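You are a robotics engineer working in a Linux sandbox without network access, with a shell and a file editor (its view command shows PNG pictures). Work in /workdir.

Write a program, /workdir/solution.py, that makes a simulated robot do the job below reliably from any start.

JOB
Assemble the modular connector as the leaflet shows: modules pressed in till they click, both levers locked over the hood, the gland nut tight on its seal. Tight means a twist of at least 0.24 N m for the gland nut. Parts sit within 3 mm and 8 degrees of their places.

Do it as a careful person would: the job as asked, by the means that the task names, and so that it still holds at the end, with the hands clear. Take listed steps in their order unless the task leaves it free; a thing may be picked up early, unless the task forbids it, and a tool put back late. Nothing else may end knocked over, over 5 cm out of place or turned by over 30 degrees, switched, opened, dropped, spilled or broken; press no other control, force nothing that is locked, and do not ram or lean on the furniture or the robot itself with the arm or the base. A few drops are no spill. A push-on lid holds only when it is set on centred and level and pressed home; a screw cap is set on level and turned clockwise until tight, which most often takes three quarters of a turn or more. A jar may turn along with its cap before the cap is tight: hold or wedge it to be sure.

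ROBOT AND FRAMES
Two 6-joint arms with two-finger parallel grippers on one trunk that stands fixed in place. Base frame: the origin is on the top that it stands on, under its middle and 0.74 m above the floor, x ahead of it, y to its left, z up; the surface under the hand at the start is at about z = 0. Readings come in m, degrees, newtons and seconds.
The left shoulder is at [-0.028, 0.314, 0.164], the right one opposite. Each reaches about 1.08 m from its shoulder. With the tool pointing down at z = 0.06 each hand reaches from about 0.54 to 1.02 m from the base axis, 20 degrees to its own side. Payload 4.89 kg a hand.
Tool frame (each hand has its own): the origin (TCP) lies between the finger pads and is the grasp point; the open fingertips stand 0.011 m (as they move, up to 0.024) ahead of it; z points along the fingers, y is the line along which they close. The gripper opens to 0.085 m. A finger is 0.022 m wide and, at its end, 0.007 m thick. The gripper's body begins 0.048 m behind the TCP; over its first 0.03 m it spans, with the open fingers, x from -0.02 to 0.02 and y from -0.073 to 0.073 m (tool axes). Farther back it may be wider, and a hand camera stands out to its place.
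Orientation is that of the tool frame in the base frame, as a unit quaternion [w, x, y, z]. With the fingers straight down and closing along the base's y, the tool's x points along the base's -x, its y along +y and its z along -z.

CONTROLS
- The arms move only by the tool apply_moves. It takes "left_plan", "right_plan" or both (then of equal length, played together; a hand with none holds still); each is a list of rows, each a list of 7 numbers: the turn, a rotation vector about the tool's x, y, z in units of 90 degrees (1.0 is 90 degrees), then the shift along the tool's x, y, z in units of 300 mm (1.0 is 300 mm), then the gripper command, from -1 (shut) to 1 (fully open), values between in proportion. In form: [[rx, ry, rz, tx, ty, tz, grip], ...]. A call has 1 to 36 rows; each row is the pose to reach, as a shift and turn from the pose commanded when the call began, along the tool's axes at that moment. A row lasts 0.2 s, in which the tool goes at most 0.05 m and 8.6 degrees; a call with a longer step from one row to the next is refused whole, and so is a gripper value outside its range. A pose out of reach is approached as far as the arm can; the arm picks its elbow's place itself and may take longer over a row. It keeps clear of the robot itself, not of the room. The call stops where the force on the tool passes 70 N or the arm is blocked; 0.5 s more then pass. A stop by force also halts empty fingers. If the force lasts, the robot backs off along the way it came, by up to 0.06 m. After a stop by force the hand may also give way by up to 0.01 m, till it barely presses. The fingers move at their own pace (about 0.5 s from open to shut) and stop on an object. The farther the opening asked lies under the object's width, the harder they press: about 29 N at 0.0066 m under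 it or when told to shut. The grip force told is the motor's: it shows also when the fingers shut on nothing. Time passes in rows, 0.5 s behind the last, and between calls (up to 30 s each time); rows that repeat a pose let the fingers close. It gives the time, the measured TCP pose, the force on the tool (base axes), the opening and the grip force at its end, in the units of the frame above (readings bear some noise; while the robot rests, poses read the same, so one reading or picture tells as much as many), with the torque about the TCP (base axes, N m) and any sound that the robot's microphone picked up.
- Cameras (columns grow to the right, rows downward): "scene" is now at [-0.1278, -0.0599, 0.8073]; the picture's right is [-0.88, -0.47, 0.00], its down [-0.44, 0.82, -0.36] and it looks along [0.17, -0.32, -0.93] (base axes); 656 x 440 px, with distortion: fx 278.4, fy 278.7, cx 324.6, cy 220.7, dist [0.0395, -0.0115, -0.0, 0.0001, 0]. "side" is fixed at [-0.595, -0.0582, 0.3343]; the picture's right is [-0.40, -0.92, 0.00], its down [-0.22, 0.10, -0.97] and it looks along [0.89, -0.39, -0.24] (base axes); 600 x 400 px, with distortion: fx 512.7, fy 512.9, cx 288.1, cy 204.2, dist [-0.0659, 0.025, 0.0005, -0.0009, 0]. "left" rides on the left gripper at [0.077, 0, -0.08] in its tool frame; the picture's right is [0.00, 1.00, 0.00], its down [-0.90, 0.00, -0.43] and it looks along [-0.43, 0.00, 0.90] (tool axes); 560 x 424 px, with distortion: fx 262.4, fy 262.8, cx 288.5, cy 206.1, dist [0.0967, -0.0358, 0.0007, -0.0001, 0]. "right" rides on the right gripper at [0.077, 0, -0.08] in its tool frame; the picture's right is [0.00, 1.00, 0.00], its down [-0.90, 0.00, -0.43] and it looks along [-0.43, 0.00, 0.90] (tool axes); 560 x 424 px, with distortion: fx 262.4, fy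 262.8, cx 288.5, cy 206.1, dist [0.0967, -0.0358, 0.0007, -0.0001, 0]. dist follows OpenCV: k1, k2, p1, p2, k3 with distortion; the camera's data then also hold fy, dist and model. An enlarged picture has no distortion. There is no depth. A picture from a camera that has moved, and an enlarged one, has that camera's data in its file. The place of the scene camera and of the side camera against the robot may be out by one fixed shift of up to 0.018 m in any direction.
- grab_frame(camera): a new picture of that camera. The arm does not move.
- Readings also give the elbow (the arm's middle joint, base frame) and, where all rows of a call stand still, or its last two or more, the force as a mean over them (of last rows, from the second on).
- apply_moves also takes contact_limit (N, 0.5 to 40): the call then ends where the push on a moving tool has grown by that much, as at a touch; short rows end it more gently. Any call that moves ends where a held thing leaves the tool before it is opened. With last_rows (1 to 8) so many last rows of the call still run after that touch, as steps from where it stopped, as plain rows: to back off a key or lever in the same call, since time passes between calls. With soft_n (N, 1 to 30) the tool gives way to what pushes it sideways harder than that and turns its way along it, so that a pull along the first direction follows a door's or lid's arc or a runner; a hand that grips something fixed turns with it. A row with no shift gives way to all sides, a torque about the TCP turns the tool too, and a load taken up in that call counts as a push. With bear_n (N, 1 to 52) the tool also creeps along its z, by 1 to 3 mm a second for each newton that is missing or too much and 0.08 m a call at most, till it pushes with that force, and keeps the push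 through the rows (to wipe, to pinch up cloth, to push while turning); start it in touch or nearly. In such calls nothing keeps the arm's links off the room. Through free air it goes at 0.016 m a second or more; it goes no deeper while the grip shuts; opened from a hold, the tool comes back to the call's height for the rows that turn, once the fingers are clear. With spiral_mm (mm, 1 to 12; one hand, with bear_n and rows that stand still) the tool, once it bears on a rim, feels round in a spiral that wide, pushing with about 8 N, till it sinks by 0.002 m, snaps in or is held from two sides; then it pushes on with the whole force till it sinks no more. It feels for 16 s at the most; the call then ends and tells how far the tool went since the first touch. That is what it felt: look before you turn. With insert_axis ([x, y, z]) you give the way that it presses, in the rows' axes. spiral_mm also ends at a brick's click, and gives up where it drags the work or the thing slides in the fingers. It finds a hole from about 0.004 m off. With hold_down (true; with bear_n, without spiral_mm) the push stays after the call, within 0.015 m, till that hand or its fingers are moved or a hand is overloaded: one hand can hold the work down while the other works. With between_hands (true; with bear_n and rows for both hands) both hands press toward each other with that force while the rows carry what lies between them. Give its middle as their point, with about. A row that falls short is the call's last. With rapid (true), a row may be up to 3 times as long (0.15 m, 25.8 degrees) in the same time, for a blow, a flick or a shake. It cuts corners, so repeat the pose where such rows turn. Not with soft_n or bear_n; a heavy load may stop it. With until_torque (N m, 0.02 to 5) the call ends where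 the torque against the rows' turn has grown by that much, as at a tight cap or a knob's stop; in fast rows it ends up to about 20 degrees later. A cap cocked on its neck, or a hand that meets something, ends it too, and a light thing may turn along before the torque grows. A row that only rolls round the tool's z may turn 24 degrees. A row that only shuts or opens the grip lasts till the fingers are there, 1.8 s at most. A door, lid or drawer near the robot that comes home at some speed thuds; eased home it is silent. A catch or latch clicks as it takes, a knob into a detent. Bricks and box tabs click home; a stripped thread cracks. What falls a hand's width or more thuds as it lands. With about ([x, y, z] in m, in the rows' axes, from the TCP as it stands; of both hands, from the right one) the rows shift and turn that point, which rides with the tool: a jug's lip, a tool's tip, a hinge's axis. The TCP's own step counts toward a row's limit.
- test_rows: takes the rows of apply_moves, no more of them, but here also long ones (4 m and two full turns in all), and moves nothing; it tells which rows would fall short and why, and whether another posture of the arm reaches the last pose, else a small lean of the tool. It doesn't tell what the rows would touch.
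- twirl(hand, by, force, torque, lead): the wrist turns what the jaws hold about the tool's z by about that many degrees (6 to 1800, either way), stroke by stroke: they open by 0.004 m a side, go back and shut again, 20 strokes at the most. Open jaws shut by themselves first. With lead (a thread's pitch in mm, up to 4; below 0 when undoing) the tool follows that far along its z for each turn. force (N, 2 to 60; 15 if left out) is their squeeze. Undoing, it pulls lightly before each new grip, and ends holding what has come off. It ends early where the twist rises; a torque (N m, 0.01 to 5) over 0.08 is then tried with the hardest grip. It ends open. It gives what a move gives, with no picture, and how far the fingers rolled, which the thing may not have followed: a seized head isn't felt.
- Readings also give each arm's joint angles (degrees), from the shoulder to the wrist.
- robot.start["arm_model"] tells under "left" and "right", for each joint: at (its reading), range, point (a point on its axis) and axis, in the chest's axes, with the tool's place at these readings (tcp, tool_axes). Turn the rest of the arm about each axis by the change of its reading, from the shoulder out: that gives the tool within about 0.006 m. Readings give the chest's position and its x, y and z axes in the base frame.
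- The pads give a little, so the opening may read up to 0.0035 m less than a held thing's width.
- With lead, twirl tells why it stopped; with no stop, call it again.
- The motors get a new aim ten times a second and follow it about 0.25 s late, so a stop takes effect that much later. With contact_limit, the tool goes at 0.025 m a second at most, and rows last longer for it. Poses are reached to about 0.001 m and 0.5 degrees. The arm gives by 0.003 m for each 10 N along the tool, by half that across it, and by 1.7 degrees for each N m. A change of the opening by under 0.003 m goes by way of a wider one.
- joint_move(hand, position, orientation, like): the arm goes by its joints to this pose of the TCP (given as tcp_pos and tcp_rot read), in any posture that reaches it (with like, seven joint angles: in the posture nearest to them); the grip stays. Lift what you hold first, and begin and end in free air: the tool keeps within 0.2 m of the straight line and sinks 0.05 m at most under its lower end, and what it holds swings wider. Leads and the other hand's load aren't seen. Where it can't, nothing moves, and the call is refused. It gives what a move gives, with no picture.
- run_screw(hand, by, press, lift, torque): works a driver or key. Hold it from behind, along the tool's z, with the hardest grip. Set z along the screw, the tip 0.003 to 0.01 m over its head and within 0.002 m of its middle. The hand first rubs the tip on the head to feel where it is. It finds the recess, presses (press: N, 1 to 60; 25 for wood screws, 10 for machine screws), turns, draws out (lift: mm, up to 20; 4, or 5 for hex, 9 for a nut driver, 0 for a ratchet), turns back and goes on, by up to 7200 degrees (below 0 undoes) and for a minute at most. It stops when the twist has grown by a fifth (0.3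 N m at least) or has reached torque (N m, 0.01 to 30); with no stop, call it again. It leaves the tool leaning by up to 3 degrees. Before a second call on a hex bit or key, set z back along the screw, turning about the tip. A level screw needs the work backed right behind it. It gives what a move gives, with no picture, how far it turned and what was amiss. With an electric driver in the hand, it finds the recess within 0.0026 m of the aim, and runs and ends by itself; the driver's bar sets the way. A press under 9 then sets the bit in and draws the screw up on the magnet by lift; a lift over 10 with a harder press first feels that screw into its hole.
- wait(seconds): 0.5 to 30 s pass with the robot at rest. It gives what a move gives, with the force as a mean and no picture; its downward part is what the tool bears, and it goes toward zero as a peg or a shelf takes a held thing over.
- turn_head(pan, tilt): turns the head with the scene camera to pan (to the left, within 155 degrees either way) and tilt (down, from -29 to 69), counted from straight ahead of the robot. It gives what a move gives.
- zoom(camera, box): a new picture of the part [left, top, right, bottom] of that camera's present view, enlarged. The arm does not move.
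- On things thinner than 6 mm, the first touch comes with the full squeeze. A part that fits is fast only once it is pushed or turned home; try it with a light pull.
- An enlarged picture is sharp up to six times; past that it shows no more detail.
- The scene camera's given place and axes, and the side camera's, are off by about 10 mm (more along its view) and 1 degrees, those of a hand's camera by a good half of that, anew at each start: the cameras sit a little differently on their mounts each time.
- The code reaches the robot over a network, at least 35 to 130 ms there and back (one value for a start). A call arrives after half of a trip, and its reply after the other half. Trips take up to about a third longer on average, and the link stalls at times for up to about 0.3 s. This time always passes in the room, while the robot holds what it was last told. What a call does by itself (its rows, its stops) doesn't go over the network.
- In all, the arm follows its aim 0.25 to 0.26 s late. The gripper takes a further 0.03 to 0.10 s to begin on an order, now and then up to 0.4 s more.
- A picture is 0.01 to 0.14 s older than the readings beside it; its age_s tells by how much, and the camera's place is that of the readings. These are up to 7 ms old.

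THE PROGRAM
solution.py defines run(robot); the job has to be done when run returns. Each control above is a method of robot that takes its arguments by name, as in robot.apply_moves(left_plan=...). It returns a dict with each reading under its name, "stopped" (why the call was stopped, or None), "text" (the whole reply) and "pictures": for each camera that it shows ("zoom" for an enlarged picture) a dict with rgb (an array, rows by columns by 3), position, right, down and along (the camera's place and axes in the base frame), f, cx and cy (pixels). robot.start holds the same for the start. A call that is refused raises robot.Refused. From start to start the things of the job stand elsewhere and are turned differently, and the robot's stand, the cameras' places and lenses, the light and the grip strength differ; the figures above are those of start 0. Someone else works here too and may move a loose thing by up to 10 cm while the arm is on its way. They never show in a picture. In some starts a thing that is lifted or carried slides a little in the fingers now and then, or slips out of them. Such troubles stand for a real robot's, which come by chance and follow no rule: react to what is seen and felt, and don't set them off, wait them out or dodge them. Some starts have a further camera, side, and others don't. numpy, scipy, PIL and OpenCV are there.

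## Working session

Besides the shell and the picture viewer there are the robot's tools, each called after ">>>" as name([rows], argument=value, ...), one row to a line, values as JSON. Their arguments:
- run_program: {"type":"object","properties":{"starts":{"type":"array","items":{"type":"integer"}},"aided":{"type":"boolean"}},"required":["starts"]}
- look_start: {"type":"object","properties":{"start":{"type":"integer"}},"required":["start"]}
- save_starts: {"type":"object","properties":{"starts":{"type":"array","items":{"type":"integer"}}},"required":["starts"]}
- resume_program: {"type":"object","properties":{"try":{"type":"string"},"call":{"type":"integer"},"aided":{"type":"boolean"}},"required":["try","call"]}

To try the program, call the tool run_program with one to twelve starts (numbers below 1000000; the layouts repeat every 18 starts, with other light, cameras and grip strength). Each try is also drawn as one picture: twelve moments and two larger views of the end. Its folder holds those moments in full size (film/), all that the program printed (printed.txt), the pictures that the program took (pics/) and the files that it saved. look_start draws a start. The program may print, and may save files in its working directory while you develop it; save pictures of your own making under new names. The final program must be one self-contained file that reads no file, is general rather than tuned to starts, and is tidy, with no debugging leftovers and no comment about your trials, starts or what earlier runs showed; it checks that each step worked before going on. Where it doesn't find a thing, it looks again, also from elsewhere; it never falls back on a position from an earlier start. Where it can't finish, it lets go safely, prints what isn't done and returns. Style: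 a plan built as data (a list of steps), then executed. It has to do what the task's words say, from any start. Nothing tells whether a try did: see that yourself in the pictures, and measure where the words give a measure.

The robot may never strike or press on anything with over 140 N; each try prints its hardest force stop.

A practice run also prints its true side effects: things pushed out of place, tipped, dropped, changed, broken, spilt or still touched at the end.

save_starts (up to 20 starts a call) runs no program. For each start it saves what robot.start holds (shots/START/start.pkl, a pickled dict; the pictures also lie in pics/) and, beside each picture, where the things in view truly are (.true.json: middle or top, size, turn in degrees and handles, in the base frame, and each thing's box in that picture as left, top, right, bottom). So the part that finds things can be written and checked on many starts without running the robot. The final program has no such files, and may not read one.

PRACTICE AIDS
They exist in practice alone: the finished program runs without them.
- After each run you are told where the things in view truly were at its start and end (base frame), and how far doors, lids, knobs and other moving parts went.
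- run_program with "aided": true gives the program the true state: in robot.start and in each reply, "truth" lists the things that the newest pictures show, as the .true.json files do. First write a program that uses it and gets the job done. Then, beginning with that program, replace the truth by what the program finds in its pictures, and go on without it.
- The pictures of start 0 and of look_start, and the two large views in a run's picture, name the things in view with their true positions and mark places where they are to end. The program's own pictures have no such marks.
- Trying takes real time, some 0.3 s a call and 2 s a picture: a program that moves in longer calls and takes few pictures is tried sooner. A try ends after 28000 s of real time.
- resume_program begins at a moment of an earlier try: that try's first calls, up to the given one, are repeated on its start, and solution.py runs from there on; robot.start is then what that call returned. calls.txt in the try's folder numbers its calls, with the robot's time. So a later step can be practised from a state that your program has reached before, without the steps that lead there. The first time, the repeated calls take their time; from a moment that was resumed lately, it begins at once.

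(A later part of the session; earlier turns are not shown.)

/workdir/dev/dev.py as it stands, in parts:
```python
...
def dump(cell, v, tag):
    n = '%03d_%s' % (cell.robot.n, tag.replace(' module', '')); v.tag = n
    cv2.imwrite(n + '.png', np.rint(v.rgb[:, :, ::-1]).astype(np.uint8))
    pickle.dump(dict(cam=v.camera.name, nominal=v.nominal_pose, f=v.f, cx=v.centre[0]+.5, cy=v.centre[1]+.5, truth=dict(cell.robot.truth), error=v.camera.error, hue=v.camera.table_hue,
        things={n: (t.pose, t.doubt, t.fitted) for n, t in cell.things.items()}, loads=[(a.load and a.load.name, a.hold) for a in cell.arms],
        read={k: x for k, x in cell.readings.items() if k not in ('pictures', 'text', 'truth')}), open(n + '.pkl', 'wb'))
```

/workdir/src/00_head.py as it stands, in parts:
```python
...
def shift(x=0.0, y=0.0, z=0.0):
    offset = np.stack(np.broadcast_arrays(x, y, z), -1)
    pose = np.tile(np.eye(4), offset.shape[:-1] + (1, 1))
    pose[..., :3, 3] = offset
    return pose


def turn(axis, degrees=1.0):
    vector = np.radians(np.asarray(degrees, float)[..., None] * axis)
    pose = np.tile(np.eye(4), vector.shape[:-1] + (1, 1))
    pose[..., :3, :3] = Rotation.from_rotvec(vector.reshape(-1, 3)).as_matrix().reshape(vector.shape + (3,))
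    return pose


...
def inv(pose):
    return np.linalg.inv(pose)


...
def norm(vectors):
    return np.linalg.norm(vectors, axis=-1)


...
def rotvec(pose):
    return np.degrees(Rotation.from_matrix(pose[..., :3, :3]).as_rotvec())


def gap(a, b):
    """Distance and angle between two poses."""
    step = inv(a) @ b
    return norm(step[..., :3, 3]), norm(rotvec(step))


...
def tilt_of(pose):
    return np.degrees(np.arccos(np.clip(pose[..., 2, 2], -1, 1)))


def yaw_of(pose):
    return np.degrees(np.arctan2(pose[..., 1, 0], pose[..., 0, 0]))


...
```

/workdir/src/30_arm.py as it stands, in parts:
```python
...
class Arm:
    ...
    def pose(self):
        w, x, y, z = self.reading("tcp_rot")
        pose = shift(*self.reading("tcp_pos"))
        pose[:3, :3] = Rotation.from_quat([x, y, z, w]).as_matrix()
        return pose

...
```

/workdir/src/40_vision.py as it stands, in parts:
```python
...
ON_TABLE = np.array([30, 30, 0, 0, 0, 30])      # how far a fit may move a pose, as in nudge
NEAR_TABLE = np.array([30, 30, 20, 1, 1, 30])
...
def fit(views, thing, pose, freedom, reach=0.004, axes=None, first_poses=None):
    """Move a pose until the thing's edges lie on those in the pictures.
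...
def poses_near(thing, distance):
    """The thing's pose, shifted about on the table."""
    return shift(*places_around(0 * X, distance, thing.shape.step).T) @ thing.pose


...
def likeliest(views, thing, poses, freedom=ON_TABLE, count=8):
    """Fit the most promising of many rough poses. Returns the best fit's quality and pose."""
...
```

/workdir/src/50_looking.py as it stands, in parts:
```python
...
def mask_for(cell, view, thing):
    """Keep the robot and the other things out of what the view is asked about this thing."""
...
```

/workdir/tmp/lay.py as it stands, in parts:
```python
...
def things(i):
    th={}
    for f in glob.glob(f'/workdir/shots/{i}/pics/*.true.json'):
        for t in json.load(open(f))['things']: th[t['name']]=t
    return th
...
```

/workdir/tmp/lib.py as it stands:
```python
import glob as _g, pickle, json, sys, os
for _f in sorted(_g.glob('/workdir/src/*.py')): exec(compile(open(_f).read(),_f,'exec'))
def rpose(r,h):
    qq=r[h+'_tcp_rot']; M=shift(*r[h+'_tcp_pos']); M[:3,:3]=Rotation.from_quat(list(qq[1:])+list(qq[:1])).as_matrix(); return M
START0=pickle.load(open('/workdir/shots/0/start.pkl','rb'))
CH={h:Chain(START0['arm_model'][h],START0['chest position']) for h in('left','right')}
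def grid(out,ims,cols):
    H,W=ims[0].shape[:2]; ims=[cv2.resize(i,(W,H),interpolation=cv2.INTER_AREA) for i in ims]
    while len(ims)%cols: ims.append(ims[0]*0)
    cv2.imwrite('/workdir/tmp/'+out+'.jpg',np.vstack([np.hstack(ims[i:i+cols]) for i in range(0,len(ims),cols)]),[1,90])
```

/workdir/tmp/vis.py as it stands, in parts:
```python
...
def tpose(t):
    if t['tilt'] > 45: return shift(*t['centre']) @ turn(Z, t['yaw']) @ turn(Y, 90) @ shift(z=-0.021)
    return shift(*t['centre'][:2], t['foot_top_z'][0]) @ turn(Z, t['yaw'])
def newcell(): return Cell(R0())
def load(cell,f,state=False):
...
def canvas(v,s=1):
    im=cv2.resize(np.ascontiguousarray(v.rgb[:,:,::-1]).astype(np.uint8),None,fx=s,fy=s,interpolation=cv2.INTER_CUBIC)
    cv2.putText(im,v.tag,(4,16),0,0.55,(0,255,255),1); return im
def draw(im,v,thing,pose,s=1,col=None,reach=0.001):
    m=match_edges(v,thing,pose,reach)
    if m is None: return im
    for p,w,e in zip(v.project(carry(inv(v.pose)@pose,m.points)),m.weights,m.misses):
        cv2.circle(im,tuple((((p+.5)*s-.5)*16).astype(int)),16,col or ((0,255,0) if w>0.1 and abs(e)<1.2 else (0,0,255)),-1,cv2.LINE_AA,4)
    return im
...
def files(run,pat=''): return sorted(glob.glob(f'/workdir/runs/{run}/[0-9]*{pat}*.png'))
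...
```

```bash
cd /workdir; cat > tmp/lg.sh <<'E'
sed -e "s/np.float64//g; s/array//g; s/[()']//g; s/contact_limit/cl/; s/stopped in row//; s/ module//; s/, /,/g; s/  */ /g" runs/$1/log.txt | cut -c1-${2:-150}
E
bash tmp/lg.sh 016_start17 | grep -v "upright" | head -130
```

```text
done: all things found
 inspect 48 grey [ 0.8,-0.3, 0. ],tilt,0.0,0,yaw,73.4,72.0
 pick 50 grey left tilt 0 room 0.01 open 0.054
 confirm 52 grey [0. 0.] [ 0.8,-0.3, 0. ],tilt,0.0,0,yaw,73.4,72.0
 # 54 l {cl: 6} [0.3434,-0.1058,0.0538] F [0.5,-0.4,0.5] M [-0.01,0.04,0.04] w 0.0544 0.1 
 confirm 59 housing [ 0.5 -0.2] [-0.4, 0.3, 3. ],tilt,0.0,0,yaw,97.1,97.0
 load 60 grey True [-1.1 0.2 -1.4] [-0.1 -2. 0.1] w 0.0303 [ 0.4,-0.8, 2.6],tilt,2.0,0,yaw,96.6,-84.0
 # 62 l {cl: 6} [0.1672,0.0333,0.0997] F [-0.2,0.7,-0.8] M [0.0,0.0,0.01] w 0.0303 26.8 
 # 63 l {bear_n: 25} [0.1667,0.0312,0.0769] F [-3.5,6.7,25.1] M [0.09,0.13,-0.04] w 0.0303 27.1 snap
 # 67 l {cl: 8} [0.1672,0.0324,0.0898] F [0.0,-0.4,0.6] M [0.02,-0.02,0.01] w 0.0 22.0 4 left hand: the force on th 
 # 68 l {bear_n: 30} [0.1671,0.0328,0.0894] F [-2.5,6.5,30.5] M [0.16,0.04,0.0] w 0.0 17.6 
done: grey clicked into its slot
 inspect 72 orange [-0.5, 0.2, 0. ],tilt,0.0,0,yaw,129.1,131.0
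 pick 74 orange left tilt 0 room 0.035 open 0.054
 confirm 76 orange [ 0.8 -0.6] [ 0.3,-0.4, 0. ],tilt,0.0,0,yaw,132.1,131.0
 # 78 l {cl: 6} [0.3184,-0.0581,0.0524] F [-1.1,-0.7,-0.2] M [0.0,0.01,0.02] w 0.0545 0.1 
 confirm 82 housing [0. 0.] [-0.4, 0.3, 3. ],tilt,0.0,0,yaw,97.1,97.0
 load 83 orange True [ 0.1 -0.4 0.2] [ 0.2 -1. -0.1] w 0.0301 [-0.2,-0.3, 1.8],tilt,1.5,1,yaw,96.9,-83.0
 # 85 l {cl: 6} [0.1642,0.0512,0.1009] F [0.1,0.0,-0.2] M [0.02,-0.02,0.0] w 0.0301 27.1 
 # 86 l {bear_n: 25} [0.1643,0.0501,0.0774] F [-4.5,6.9,26.5] M [0.06,0.14,-0.03] w 0.0301 27.1 snap
 # 90 l {cl: 8} [0.1647,0.0506,0.09] F [-0.5,-0.3,0.2] M [-0.04,-0.01,-0.01] w 0.0 22.1 2 left hand: the force on th 
 # 91 l {bear_n: 30} [0.1646,0.0503,0.0896] F [-4.2,7.1,28.4] M [0.24,0.15,-0.02] w 0.0 17.6 
done: orange clicked into its slot
 inspect 95 green [-0.3, 0.4, 0. ],tilt,0.0,0,yaw,116.2,115.0
 pick 97 green left tilt 0 room 0.043 open 0.054
 confirm 99 green [0. 0.] [-0.3, 0.4, 0. ],tilt,0.0,0,yaw,116.2,115.0
 # 101 l {cl: 6} [0.3156,0.1471,0.0523] F [-0.8,-0.8,0.6] M [0.0,0.0,0.05] w 0.0541 0.0 
 confirm 106 housing [ 0.6 -0.8] [ 0.2,-0.4, 3. ],tilt,0.0,0,yaw,97.0,97.0
 load 107 green True [-1.6 0.4 -0.4] [-0.2 -0.4 0.1] w 0.0301 [-0. ,-1.2, 0.1],tilt,0.6,0,yaw,97.3,-83.0
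 # 109 l {cl: 6} [0.1623,0.0687,0.1006] F [-0.3,0.3,-0.7] M [-0.04,-0.02,0.01] w 0.0301 26.9 
 # 110 l {bear_n: 25} [0.1623,0.0683,0.0762] F [-5.6,3.2,25.7] M [0.04,0.15,-0.03] w 0.0301 26.5 snap
 # 114 l {cl: 8} [0.1618,0.069,0.09] F [0.5,0.5,1.6] M [-0.01,-0.01,-0.02] w 0.0 21.8 2 left hand: the force on th 
 # 115 l {bear_n: 30} [0.1618,0.069,0.0896] F [-2.1,4.9,31.4] M [0.11,0.04,-0.01] w 0.0 17.0 
done: green clicked into its slot
 inspect 119 blue [ 0.7,-1. , 0. ],tilt,0.0,0,yaw,87.5,88.0
 pick 121 blue left tilt 0 room 0.033 open 0.054
 confirm 123 blue [0. 0.] [ 0.7,-1. , 0. ],tilt,0.0,0,yaw,87.5,88.0
 # 125 l {cl: 6} [0.274,-0.2051,0.0532] F [0.2,-0.6,0.0] M [0.03,0.0,0.01] w 0.0544 0.2 
 confirm 129 housing [0. 0.] [ 0.2,-0.4, 3. ],tilt,0.0,0,yaw,97.0,97.0
 load 130 blue True [-1. 0.2 0.4] [-0.1 0.4 0. ] w 0.0304 [ 0.7,-0.7, 0.8],tilt,0.5,0,yaw,96.6,97.0
 # 132 l {cl: 6} [0.1589,0.0862,0.1022] F [0.0,-1.2,0.0] M [-0.01,0.02,0.0] w 0.0304 27.6 
 # 133 l {bear_n: 25} [0.1598,0.0859,0.0769] F [-0.3,5.5,23.5] M [0.1,-0.11,0.02] w 0.0304 26.8 snap
 # 137 l {cl: 8} [0.1594,0.086,0.0901] F [0.3,0.5,0.9] M [0.02,-0.02,0.03] w 0.0 21.7 2 left hand: the force on th 
 # 138 l {bear_n: 30} [0.1596,0.0856,0.0897] F [-5.4,4.2,29.0] M [0.06,0.11,-0.03] w 0.0 17.0 
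done: blue clicked into its slot
 inspect 145 hood [-0.4, 0.3, 0. ],tilt,0.0,0,yaw,94.0,-86.0
 pick 147 hood right tilt 0 room 0.006 open 0.067
 confirm 149 hood [0. 0.] [-0.4, 0.3, 0. ],tilt,0.0,0,yaw,94.0,-86.0
 # 151 r {cl: 6} [0.2522,0.2782,0.0441] F [0.0,0.4,-0.2] M [0.04,0.0,0.0] w 0.0672 0.1 
 confirm 155 housing [-1.1 0.9] [-0.9, 0.5, 3. ],tilt,0.0,0,yaw,96.8,97.0
 load 156 hood True [-0.6 0.2 0.1] [ 0.1 -0.1 0.1] w 0.043 [-0.4, 0.9, 0.8],tilt,0.2,0,yaw,97.0,-83.0
 # 158 r {cl: 5} [0.1634,0.0552,0.0842] F [-0.1,0.3,-1.4] M [-0.04,0.02,0.02] w 0.043 26.8 
 # 159 r {bear_n: 10} [0.164,0.0554,0.0844] F [0.0,-1.8,6.7] M [-0.19,0.03,0.05] w 0.0428 26.5 
done: hood on the housing
 confirm 167 housing [ 1.1 -1.9] [ 0.2,-1.4, 3. ],tilt,0.0,0,yaw,96.8,97.0
 # 169 l {cl: 6} [0.161,0.1534,0.0398] F [-0.3,0.3,-0.5] M [0.01,0.03,-0.02] w 0.0 22.1 
 # 170 l {cl: 7} [0.1616,0.1486,0.0397] F [0.9,0.3,-0.2] M [0.0,0.0,0.0] w 0.0 21.6 4 left hand: the force on th 
setback: the lever did not stop in its locked place
 confirm 182 housing [ 0.5 -0.8] [ 0.2,-1.4, 3. ],tilt,0.0,0,yaw,96.8,97.0
 # 184 l {cl: 6} [0.1612,0.1529,0.0401] F [0.3,-0.1,0.5] M [0.02,0.01,-0.04] w 0.0 22.3 
 # 185 l {cl: 7} [0.1613,0.1462,0.0408] F [-0.8,0.9,-0.5] M [0.0,0.05,0.02] w 0.0 21.6 4 left hand: the force on th 
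setback: the lever did not stop in its locked place
 confirm 197 housing [ 0.6 -0.6] [ 0.2,-1.2, 3. ],tilt,0.0,0,yaw,96.8,97.0
 # 199 l {cl: 6} [0.1608,0.1521,0.0407] F [0.0,0.4,-0.4] M [-0.05,0.0,-0.01] w 0.0 21.5 
 # 200 l {cl: 7} [0.1633,0.1303,0.0757] F [-0.2,2.2,-0.9] M [0.05,0.02,-0.02] w 0.0 21.4 20 left hand: the force on t 
done: first lever locked
 confirm 204 housing [0.7 1.1] [ 0.9,-0.1, 3. ],tilt,0.0,0,yaw,97.0,97.0
 # 206 l {cl: 6} [0.1771,-0.0437,0.0396] F [0.1,0.6,-0.7] M [0.01,0.0,0.03] w 0.0 21.3 
 # 207 l {cl: 7} [0.1741,-0.019,0.0766] F [-0.5,-1.4,-0.9] M [-0.01,0.0,0.02] w 0.0 17.1 20 left hand: the force on t 
done: second lever locked
 inspect 213 seal [ 0.5, 0.4,-0.5],tilt,0.0,0,yaw,-6.2,40.0
 pick 216 seal left tilt 30 room 0.028 open 0.04
 confirm 219 seal [-1.2 -0.5] [-0.7,-0.2,-0.5],tilt,0.0,0,yaw,-9.7,40.0
 # 221 l {cl: 6} [0.1378,0.2856,0.029] F [0.6,1.3,0.2] M [0.0,-0.01,0.01] w 0.0403 0.0 
 # 224 l {} [0.1675,0.2513,0.1541] F [0.1,-0.7,-0.5] M [-0.01,-0.03,0.01] w 0.0001 18.4 12 left hand: the held thing thud
setback: the seal slipped out of the fingers
 inspect 236 seal [ 0.2, 0.5,-0.5],tilt,0.0,0,yaw,-4.7,35.0
 pick 240 seal left tilt 20 room 0.027 open 0.04
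 confirm 242 seal [-0.7 -0. ] [-0.5, 0.5,-0.5],tilt,0.0,0,yaw,-3.2,35.0
 # 244 l {cl: 6} [0.1536,0.2739,0.0288] F [0.3,-0.1,0.2] M [0.03,0.0,0.03] w 0.0402 0.1 
 # 248 l {} [0.2982,0.0454,0.1173] F [1.1,0.2,0.6] M [0.0,-0.01,-0.02] w 0.0 19.8 12 left hand: the held thing 
setback: the seal slipped out of the fingers
 inspect 263 seal [-0.1, 0.1,-0.1],tilt,90.0,90,yaw,-7.1,-97.0
 pick 265 seal left tilt 30 room 0.016 open 0.04
 confirm 267 seal [0. 0.] [-0.1, 0.1,-0.1],tilt,90.0,90,yaw,-7.1,-97.0
 # 269 l {cl: 6} [0.2678,0.0717,0.0288] F [-0.3,0.1,-0.6] M [-0.02,-0.02,0.01] w 0.0399 0.0 
 load 275 seal True [-0.2 -0.2 -0.2] [-0. 2.4 -0.1] w 0.016 [2. ,0.4,0.3],tilt,2.5,177,yaw,19.9,159.0
 # 276 l {cl: 3} [0.3178,0.0214,0.0261] F [0.6,-0.2,0.9] M [-0.01,0.0,-0.01] w 0.016 27.0 12 left hand: the force on t 
 inspect 281 seal [ 1.1, 0.1,-0.5],tilt,0.0,180,yaw,-0.5,160.0
 pick 283 seal left tilt 0 room 0.031 open 0.04
 confirm 285 seal [0. 0.] [ 1.1, 0.1,-0.5],tilt,0.0,180,yaw,-0.5,160.0
 # 287 l {cl: 6} [0.3003,0.0151,0.036] F [0.3,-0.2,-0.2] M [-0.02,0.02,-0.04] w 0.0399 0.1 
 confirm 291 housing [0.1 0.7] [-0.2, 0. , 3. ],tilt,0.0,0,yaw,97.0,97.0
 load 292 seal True [ 1. -0.1 -0.5] [0. 0.6 0. ] w 0.0161 [0.1,1. ,0.5],tilt,0.3,180,yaw,97.1,-58.0
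 # 294 l {cl: 3} [0.1636,0.0557,0.1479] F [0.1,-0.6,-0.2] M [0.03,0.01,0.0] w 0.0161 27.0 2 left hand: the force on th 
setback: the seal did not enter the gland
 load 307 seal True [-0.1 0.5 0. ] [-0.1 -0.1 0. ] w 0.0161 [ 0.2,-0.4, 0.3],tilt,0.5,180,yaw,-39.9,165.0
 # 308 l {cl: 3} [0.3007,0.0149,0.0361] F [0.0,0.4,0.5] M [-0.04,-0.01,0.03] w 0.0161 26.9 11 left hand: the force on t 
 inspect 313 seal [ 0.3,-0.3,-0.5],tilt,0.0,180,yaw,-0.1,165.0
 pick 315 seal left tilt 0 room 0.031 open 0.04
 confirm 317 seal [0. 0.] [ 0.3,-0.3,-0.5],tilt,0.0,180,yaw,-0.1,165.0
 # 319 l {cl: 6} [0.3022,0.0155,0.0364] F [0.5,-0.7,0.0] M [-0.01,-0.01,-0.02] w 0.0403 0.1 
 # 322 l {} [0.2554,0.0233,0.1418] F [0.0,0.5,-0.3] M [0.01,-0.04,0.04] w 0.0003 18.9 9 left hand: the held thing 
setback: the seal slipped out of the fingers
NOT DONE: seal in the gland
NOT DONE: gland nut tight
NOT DONE: hands clear
real 571 cpu 97
```

```bash
cd /workdir && bash tmp/lg.sh 016_start2 170 | grep -E "setback|load|pick|\{\}|done" | grep -v upright | cut -c1-150; grep -E "^ *(223|224|247|248|322)\b" runs/016_start17/calls.txt | cut -c1-420; echo; bash tmp/lg.sh 016_start3 170 | grep -B8 -A3 -m2 -E "setback" | cut -c1-150
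```

```text
done: all things found
 pick 52 nut right tilt 20 room 0.004 open 0.054
 load 61 nut True [-0. 0.7 -0.8] [-0.1 -0.4 0.1] w 0.0305 [-0.1,-1.6, 0.3],tilt,0.2,0,yaw,39.9,40.0
setback: the nut slipped out of the fingers
 pick 76 grey right tilt 0 room 0.03 open 0.054
 load 86 grey True [-2.6 0.2 4.3] [-0.1 1.5 0. ] w 0.0302 [-0.2,-2.8,-5.1],tilt,1.2,0,yaw,-90.2,90.0
 # 95 r {} [0.1632,0.224,0.092] F [-0.7,0.7,-0.1] M [0.01,0.0,-0.01] w 0.0 31.2 4 right hand: the held thing 
setback: the right arm was stopped: 4 right hand: the held thing left the tool; the commanded pose is now the measured one
done: grey clicked into its slot
 pick 115 orange right tilt 0 room 0.019 open 0.054
 load 124 orange True [-1.7 0.2 4.4] [-0.1 1.4 0. ] w 0.0297 [-0.4,-2.8,-4.2],tilt,1.5,0,yaw,-91.0,-91.0
 # 133 r {} [0.1638,0.2057,0.0918] F [0.5,-0.5,0.1] M [-0.03,0.01,-0.02] w 0.0 31.4 4 right hand: the held thing 
setback: the right arm was stopped: 4 right hand: the held thing left the tool; the commanded pose is now the measured one
done: orange clicked into its slot
 pick 156 green right tilt 0 room 0.023 open 0.054
 load 165 green True [-0.1 0.1 -1.2] [-0.1 -2.3 0. ] w 0.0299 [-0.1,-1.3, 2.3],tilt,2.2,1,yaw,-90.7,-90.0
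 # 174 r {} [0.162,0.1846,0.0901] F [0.0,-0.4,-0.7] M [0.0,-0.03,-0.01] w 0.0002 30.7 3 right hand: the held thing 
setback: the right arm was stopped: 3 right hand: the held thing left the tool; the commanded pose is now the measured one
done: green clicked into its slot
 pick 197 blue right tilt 0 room 0.032 open 0.054
 # 204 r {} [0.1966,0.2421,0.1343] F [0.2,0.1,-0.7] M [0.03,0.01,-0.04] w 0.0001 27.4 21 right hand: the held thin 
setback: the blue slipped out of the fingers
 pick 219 blue right tilt 0 room 0.008 open 0.054
 load 228 blue True [-0.1 0. 1.4] [-0. 1.5 0. ] w 0.0299 [-0.1, 1.3,-2.7],tilt,1.5,0,yaw,-90.4,90.0
 # 237 r {} [0.1613,0.1702,0.0936] F [0.0,1.0,0.2] M [-0.01,0.01,0.01] w 0.0 28.3 6 right hand: the held thing 
setback: the right arm was stopped: 6 right hand: the held thing left the tool; the commanded pose is now the measured one
done: blue clicked into its slot
 pick 260 hood right tilt 0 room 0.043 open 0.067
 load 270 hood False [0. 0. 0.] [0. 0. 0.] w 0.0433 [-0.3, 0.2,-0.5],tilt,0.0,0,yaw,-91.1,89.0
setback: the hood has slid in the fingers
 load 282 hood False [0. 0. 0.] [0. 0. 0.] w 0.0428 [ 0.4,-0.2, 4.4],tilt,0.3,0,yaw,40.0,-140.0
 pick 290 hood right tilt 0 room 0.043 open 0.067
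 load 299 hood False [0. 0. 0.] [0. 0. 0.] w 0.0426 [ 0. ,-0.7, 0.1],tilt,0.0,0,yaw,-90.8,89.0
setback: the hood has slid in the fingers
 # 308 r {} [0.4552,-0.2017,0.168] F [0.1,-0.1,-0.1] M [-0.02,-0.01,0.0] w 0.0 26.3 33 right hand: the held thin thud
setback: the hood slipped out of the fingers
 pick 326 hood right tilt 49 room 0.043 open 0.049
setback: the fingers met something on the way to the hood
223 536.9 s apply_moves
224 539.9 s apply_moves
247 622.4 s apply_moves
248 625.4 s apply_moves
322 764.6 s apply_moves

 inspect 102 grey [-1.1, 0. , 0. ],tilt,0.0,0,yaw,-1.3,-1.0
 pick 104 grey right tilt 0 room 0.035 open 0.054
 confirm 106 grey [ 0.5 -0.6] [-0.7,-0.5, 0. ],tilt,0.0,0,yaw,-1.6,-1.0
 # 108 r {cl: 6} [0.1753,0.1355,0.0522] F [-0.2,0.6,-0.5] M [-0.01,-0.03,-0.01] w 0.054 0.0 
 confirm 112 housing [0. 0.] [-0.3, 0.3, 3. ],tilt,0.0,0,yaw,-133.5,-133.0
 load 113 grey True [ 1.2 -0. -0.4] [ 0. 1.9 -0. ] w 0.0295 [0.2,0.5,0.5],tilt,1.7,1,yaw,-133.8,47.0
 # 115 r {cl: 6} [0.2193,0.3254,0.1012] F [0.3,0.1,0.5] M [-0.01,-0.03,0.01] w 0.0295 24.5 
 # 116 r {bear_n: 25} [0.2203,0.3255,0.0761] F [1.7,-4.6,25.1] M [-0.06,-0.13,-0.02] w 0.0295 24.8 snap
setback: the right arm fell short
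 # 128 TEST right hand would fall short: row 24,25,26,27,28,29,30,31,32,33,34,35,36 row 24: joint 6 at its end 1 is at the shoulder; short by 0.011 m 
 confirm 133 housing [-1. 1.4] [-0.4, 0.7, 3. ],tilt,0.0,0,yaw,-133.4,-133.0
 # 134 r {cl: 8} [0.2196,0.3251,0.0914] F [-0.1,0.6,-1.3] M [0.02,0.02,0.04] w 0.0 19.3 
--
 # 168 r {cl: 6} [0.2415,0.1656,0.0522] F [-0.4,1.0,-0.2] M [-0.04,0.0,0.0] w 0.0542 0.0 
 confirm 172 housing [0. 0.] [-0.4, 0.7, 3. ],tilt,0.0,0,yaw,-133.4,-133.0
 load 173 green True [-0.5 0.4 0.4] [-0.2 1.1 0.1] w 0.0301 [ 0.3, 1. ,-0.1],tilt,1.2,0,yaw,-133.8,46.0
 # 175 r {cl: 6} [0.1935,0.2978,0.1017] F [0.0,-0.1,0.1] M [0.02,0.0,0.0] w 0.0301 24.3 
 # 176 r {bear_n: 25} [0.1949,0.2985,0.0757] F [-2.0,-7.9,25.6] M [-0.16,-0.01,-0.01] w 0.0301 25.2 snap
 # 180 r {cl: 8} [0.1954,0.2989,0.0862] F [2.7,-2.5,0.1] M [-0.13,-0.25,0.01] w 0.0297 25.2 
 # 181 r {bear_n: 30} [0.1958,0.3,0.0794] F [2.7,-8.3,28.2] M [-0.11,-0.2,0.0] w 0.0297 24.8 
 # 182 r {} [0.1942,0.2976,0.1299] F [-0.2,-1.3,-0.1] M [-0.01,0.0,0.01] w 0.0297 24.7 pop
setback: the green has not clicked in
 # 199 TEST right hand would fall short: row 33,34,35,36 row 33: joint 6 at its end 1 is at the shoulder; short by 0.014 m and 46.0 degrees; another p
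 inspect 229 green None
 inspect 287 green None
```

```bash
cd /workdir/tmp && cat > show.py <<'E'
from vis import *
# show.py cols scale files...   overlays the state known at that time
ims=[]
for f in sys.argv[3:]:
    c=newcell(); v=load(c,f,True); s=float(sys.argv[2]); im=canvas(v,s)
    for a in c.arms:
        if a.load: draw(im,mask_for(c,v,a.load),a.load,a.pose@inv(a.hold),s)
    for n,t in c.things.items():
        if t.pose is not None and (n.split()[0] in f or os.environ.get('ALL')): draw(im,mask_for(c,v,t),t,t.pose,s)
    ims.append(im)
grid('a',ims,int(sys.argv[1]))
E
python3 show.py 3 1.05 ../runs/016_start2/{085,086,270,282}*.png ../runs/016_start17/{167,292}*.png
```

```text
(no output)
```

View /workdir/tmp/a.jpg

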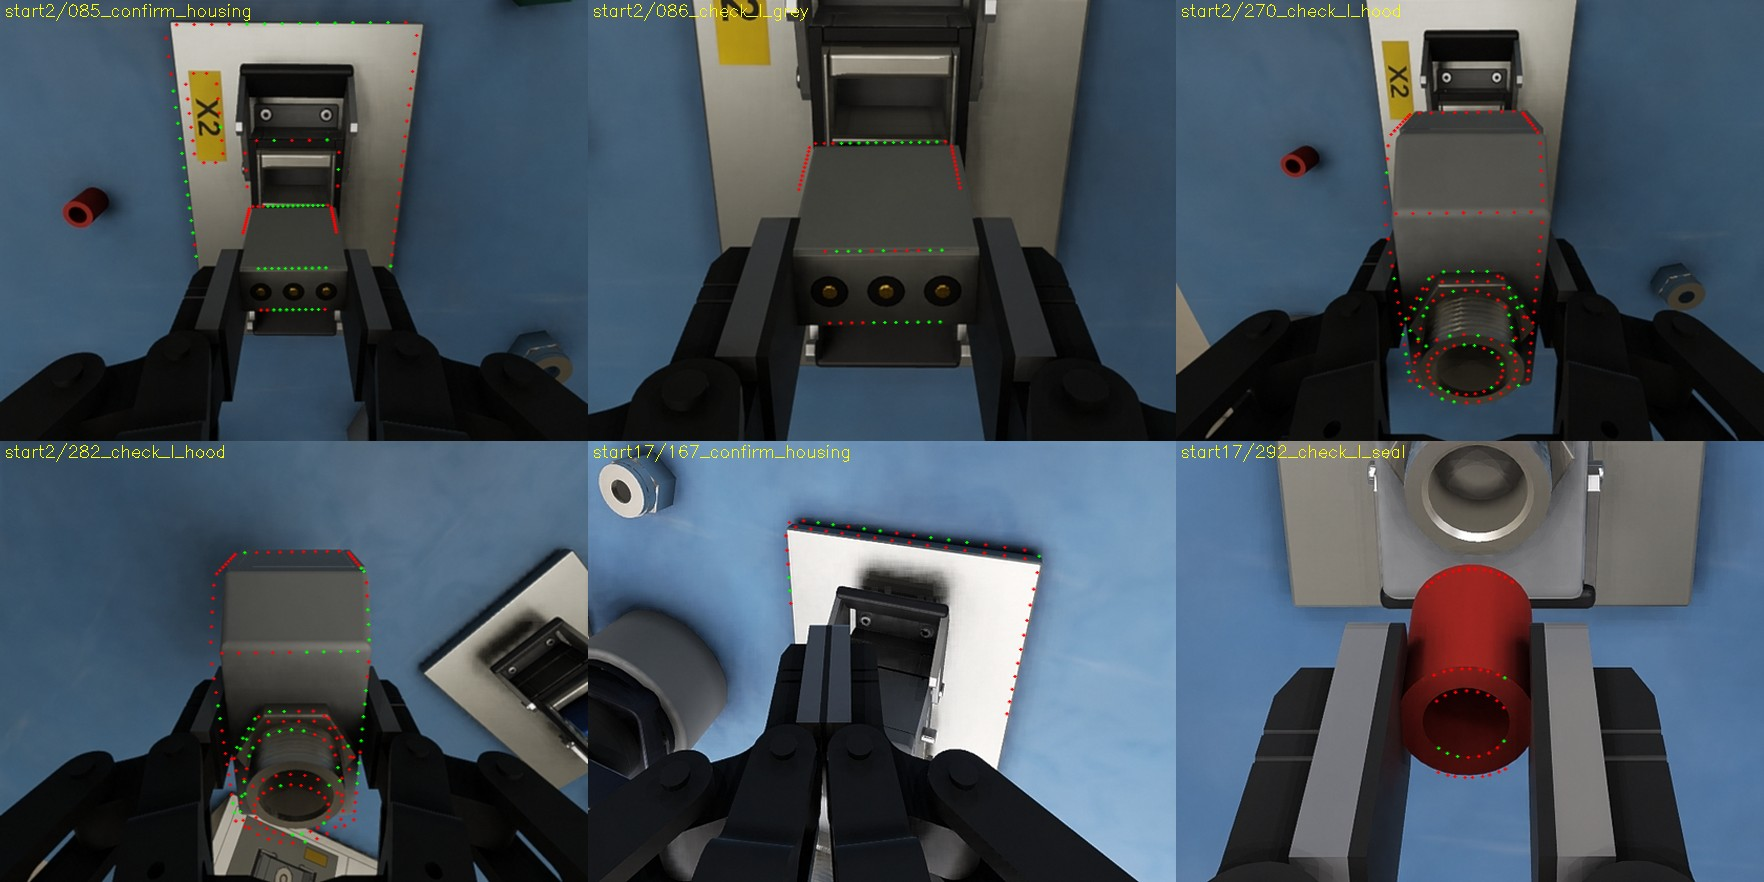

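```bash
cd /workdir/tmp && cat > fixpose.py <<'E'
from vis import *
for r in glob.glob('/workdir/runs/015*'):
    J=[json.load(open(f)) for f in sorted(glob.glob(r+'/pics/*zoom.json'))]
    for f in glob.glob(r+'/0*.pkl'):
        d=pickle.load(open(f,'rb'))
        if d['cam']=='scene': continue
        j=min(J,key=lambda j:norm(j['position']-d['nominal'][:3,3])); N=shift(*j['position'])@turn(rotvec(np.c_[j['right'],j['down'],j['along']]))
        if 'start4' in f and 'housing' in f: D=inv(d['nominal'])@N; print(D[:3,3]*1e3,rotvec(D))
        assert gap(N,d['nominal'])[0]<0.003; d['nominal']=N; pickle.dump(d,open(f,'wb'))
E
python3 fixpose.py; cat > v8.py <<'E'
from vis import *
for r,pat in [(f'015_start{i}','housing') for i in (0,1,4,5,8,9)]+[(f'016_start{i}','calibra') for i in (17,2,3)]:
    c=newcell(); h=c.housing; vs=[load(c,f) for f in files(r,pat)]; P=tpose(vs[0].truth['housing'])
    for arm in c.arms:
        h.pose=P; W=[mask_for(c,v,h) for v in vs if v.camera is arm.camera]
        firsts=[likeliest([v],h,poses_near(h,0.03),NEAR_TABLE,2)[1] for v in W]
        p=fit(W,h,P,ON_TABLE,0.003,first_poses=firsts)
        res=[np.r_[(inv(p)@(q:=fit([v],h,p,np.array([30,30,30,0,0,30]),0.002)))[:3,3]*1e3,yaw_of(inv(p)@q)] for v in W]
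        print(r[4:],arm.name[0],arm.camera.error.round(1),(p[:2,3]*1e3).round(1),round(yaw_of(p),2),'rms',np.sqrt(np.mean(np.square(res),0)),[round(180-tilt_of(v.pose)) for v in W])
E
python3 v8.py
```

```text
[-0.08  0.14  0.74] [ 0.01 -0.1   0.04]
[-0.38  0.67 -0.8 ] [-0.08 -0.02  0.14]
[ 0.02 -0.36  0.72] [ 0.01 -0.04  0.16]
[ 0.25  0.15 -1.12] [-0.01 -0.15  0.15]
[0.23 0.32 0.36] [-0.08 -0.24  0.05]
[-0.63 -0.22  0.75] [-0.03 -0.06  0.02]
[-0.01  0.03 -0.39] [-0.05  0.07  0.18]
[-0.25  0.98 -0.36] [0.02 0.01 0.16]
start0 l [-2.1  2.3  2.1 -0.1  0.7 -0.8] [ 204.9 -290.3] -44.24 rms [0.19 0.14 0.24 0.03] [25, 25, 25, 25]
start0 r [-2.7 -1.   2.5 -0.2  0.5 -0.1] [ 205.5 -290. ] -44.99 rms [0.23 0.12 0.51 0.04] [25, 25, 25, 45]
start1 l [ 1.7  2.3  0.2  0.1 -0.1 -0. ] [205.  289.8] -135.11 rms [0.32 0.16 0.35 0.07] [25, 25, 25, 45]
start1 r [-0.4  2.3  1.9  0.1 -0.2  0.1] [204.8 290.2] -134.91 rms [0.07 0.07 0.07 0.06] [25, 25, 25, 25]
start4 l [-3.4  3.9 -5.7  0.1 -0.4  1.5] [135.8 238.2] -135.46 rms [0.19 0.18 0.61 0.01] [25, 25, 25, 45]
start4 r [ 0.6 -4.8 -6.3  0.   0.  -1.1] [135.  237.5] -132.95 rms [0.27 0.1  0.14 0.06] [25, 25, 25, 25]
start5 l [ 3.9 -0.5 -9.4  0.5 -0.1  0.4] [215.3 263.2] -132.41 rms [0.19 0.35 0.35 0.07] [25, 25, 24, 44]
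start5 r [-0.8  2.3 -8.5  0.5 -0.1  0.1] [215.4 263.9] -132.0 rms [0.07 0.04 0.16 0.07] [25, 24, 25, 25]
start8 l [-0.2  5.   0.1  0.1 -0.3 -0.3] [183.4  44.8] 98.85 rms [0.04 0.04 0.14 0.05] [25, 25, 25, 25]
start8 r [ 2.5  1.5 -9.3  0.3 -0.7  0.3] [183.1  45.5] 98.41 rms [0.69 0.13 0.23 0.05] [25, 25, 25, 45]
start9 l [ 2.1  1.6  6.3 -0.  -0.9  0.5] [ 230.5 -313.3] -36.15 rms [0.12 0.17 0.21 0.07] [25, 25, 25, 45]
start9 r [-2.4  0.8 -7.2  0.1 -0.3  0.4] [ 230.5 -312.7] -36.77 rms [0.06 0.18 0.51 0.03] [25, 25, 25, 45]
start17 l [ 5.1 -2.2  0.9  0.6  0.4  0.2] [164.2  55.2] 96.97 rms [0.33 0.32 0.4  0.13] [25, 3, 44, 24]
start17 r [-2.8  1.3  3.  -0.2 -0.  -0. ] [163.2  55.5] 96.73 rms [0.34 0.21 0.47 0.06] [25, 3, 45, 45]
start2 l [ 3.  -2.7  0.4  0.4 -0.1  0. ] [162.1 200.4] -90.64 rms [0.11 0.09 0.14 0.06] [25, 3, 44, 25]
start2 r [ 2.4  6.3  4.9  0.3 -0.4  0.8] [162.5 200.9] -91.34 rms [0.38 0.33 0.5  0.06] [25, 3, 45, 25]
start3 l [-2.9 -5.1  4.5  0.7 -1.2  0.9] [204.  307.6] -133.99 rms [0.32 0.43 0.39 0.07] [25, 3, 44, 24, 24]
start3 r [ 2.5  0.4  4.4 -0.   0.   0.1] [203.7 308.3] -133.35 rms [0.34 0.35 0.8  0.06] [25, 3, 45, 25]
```

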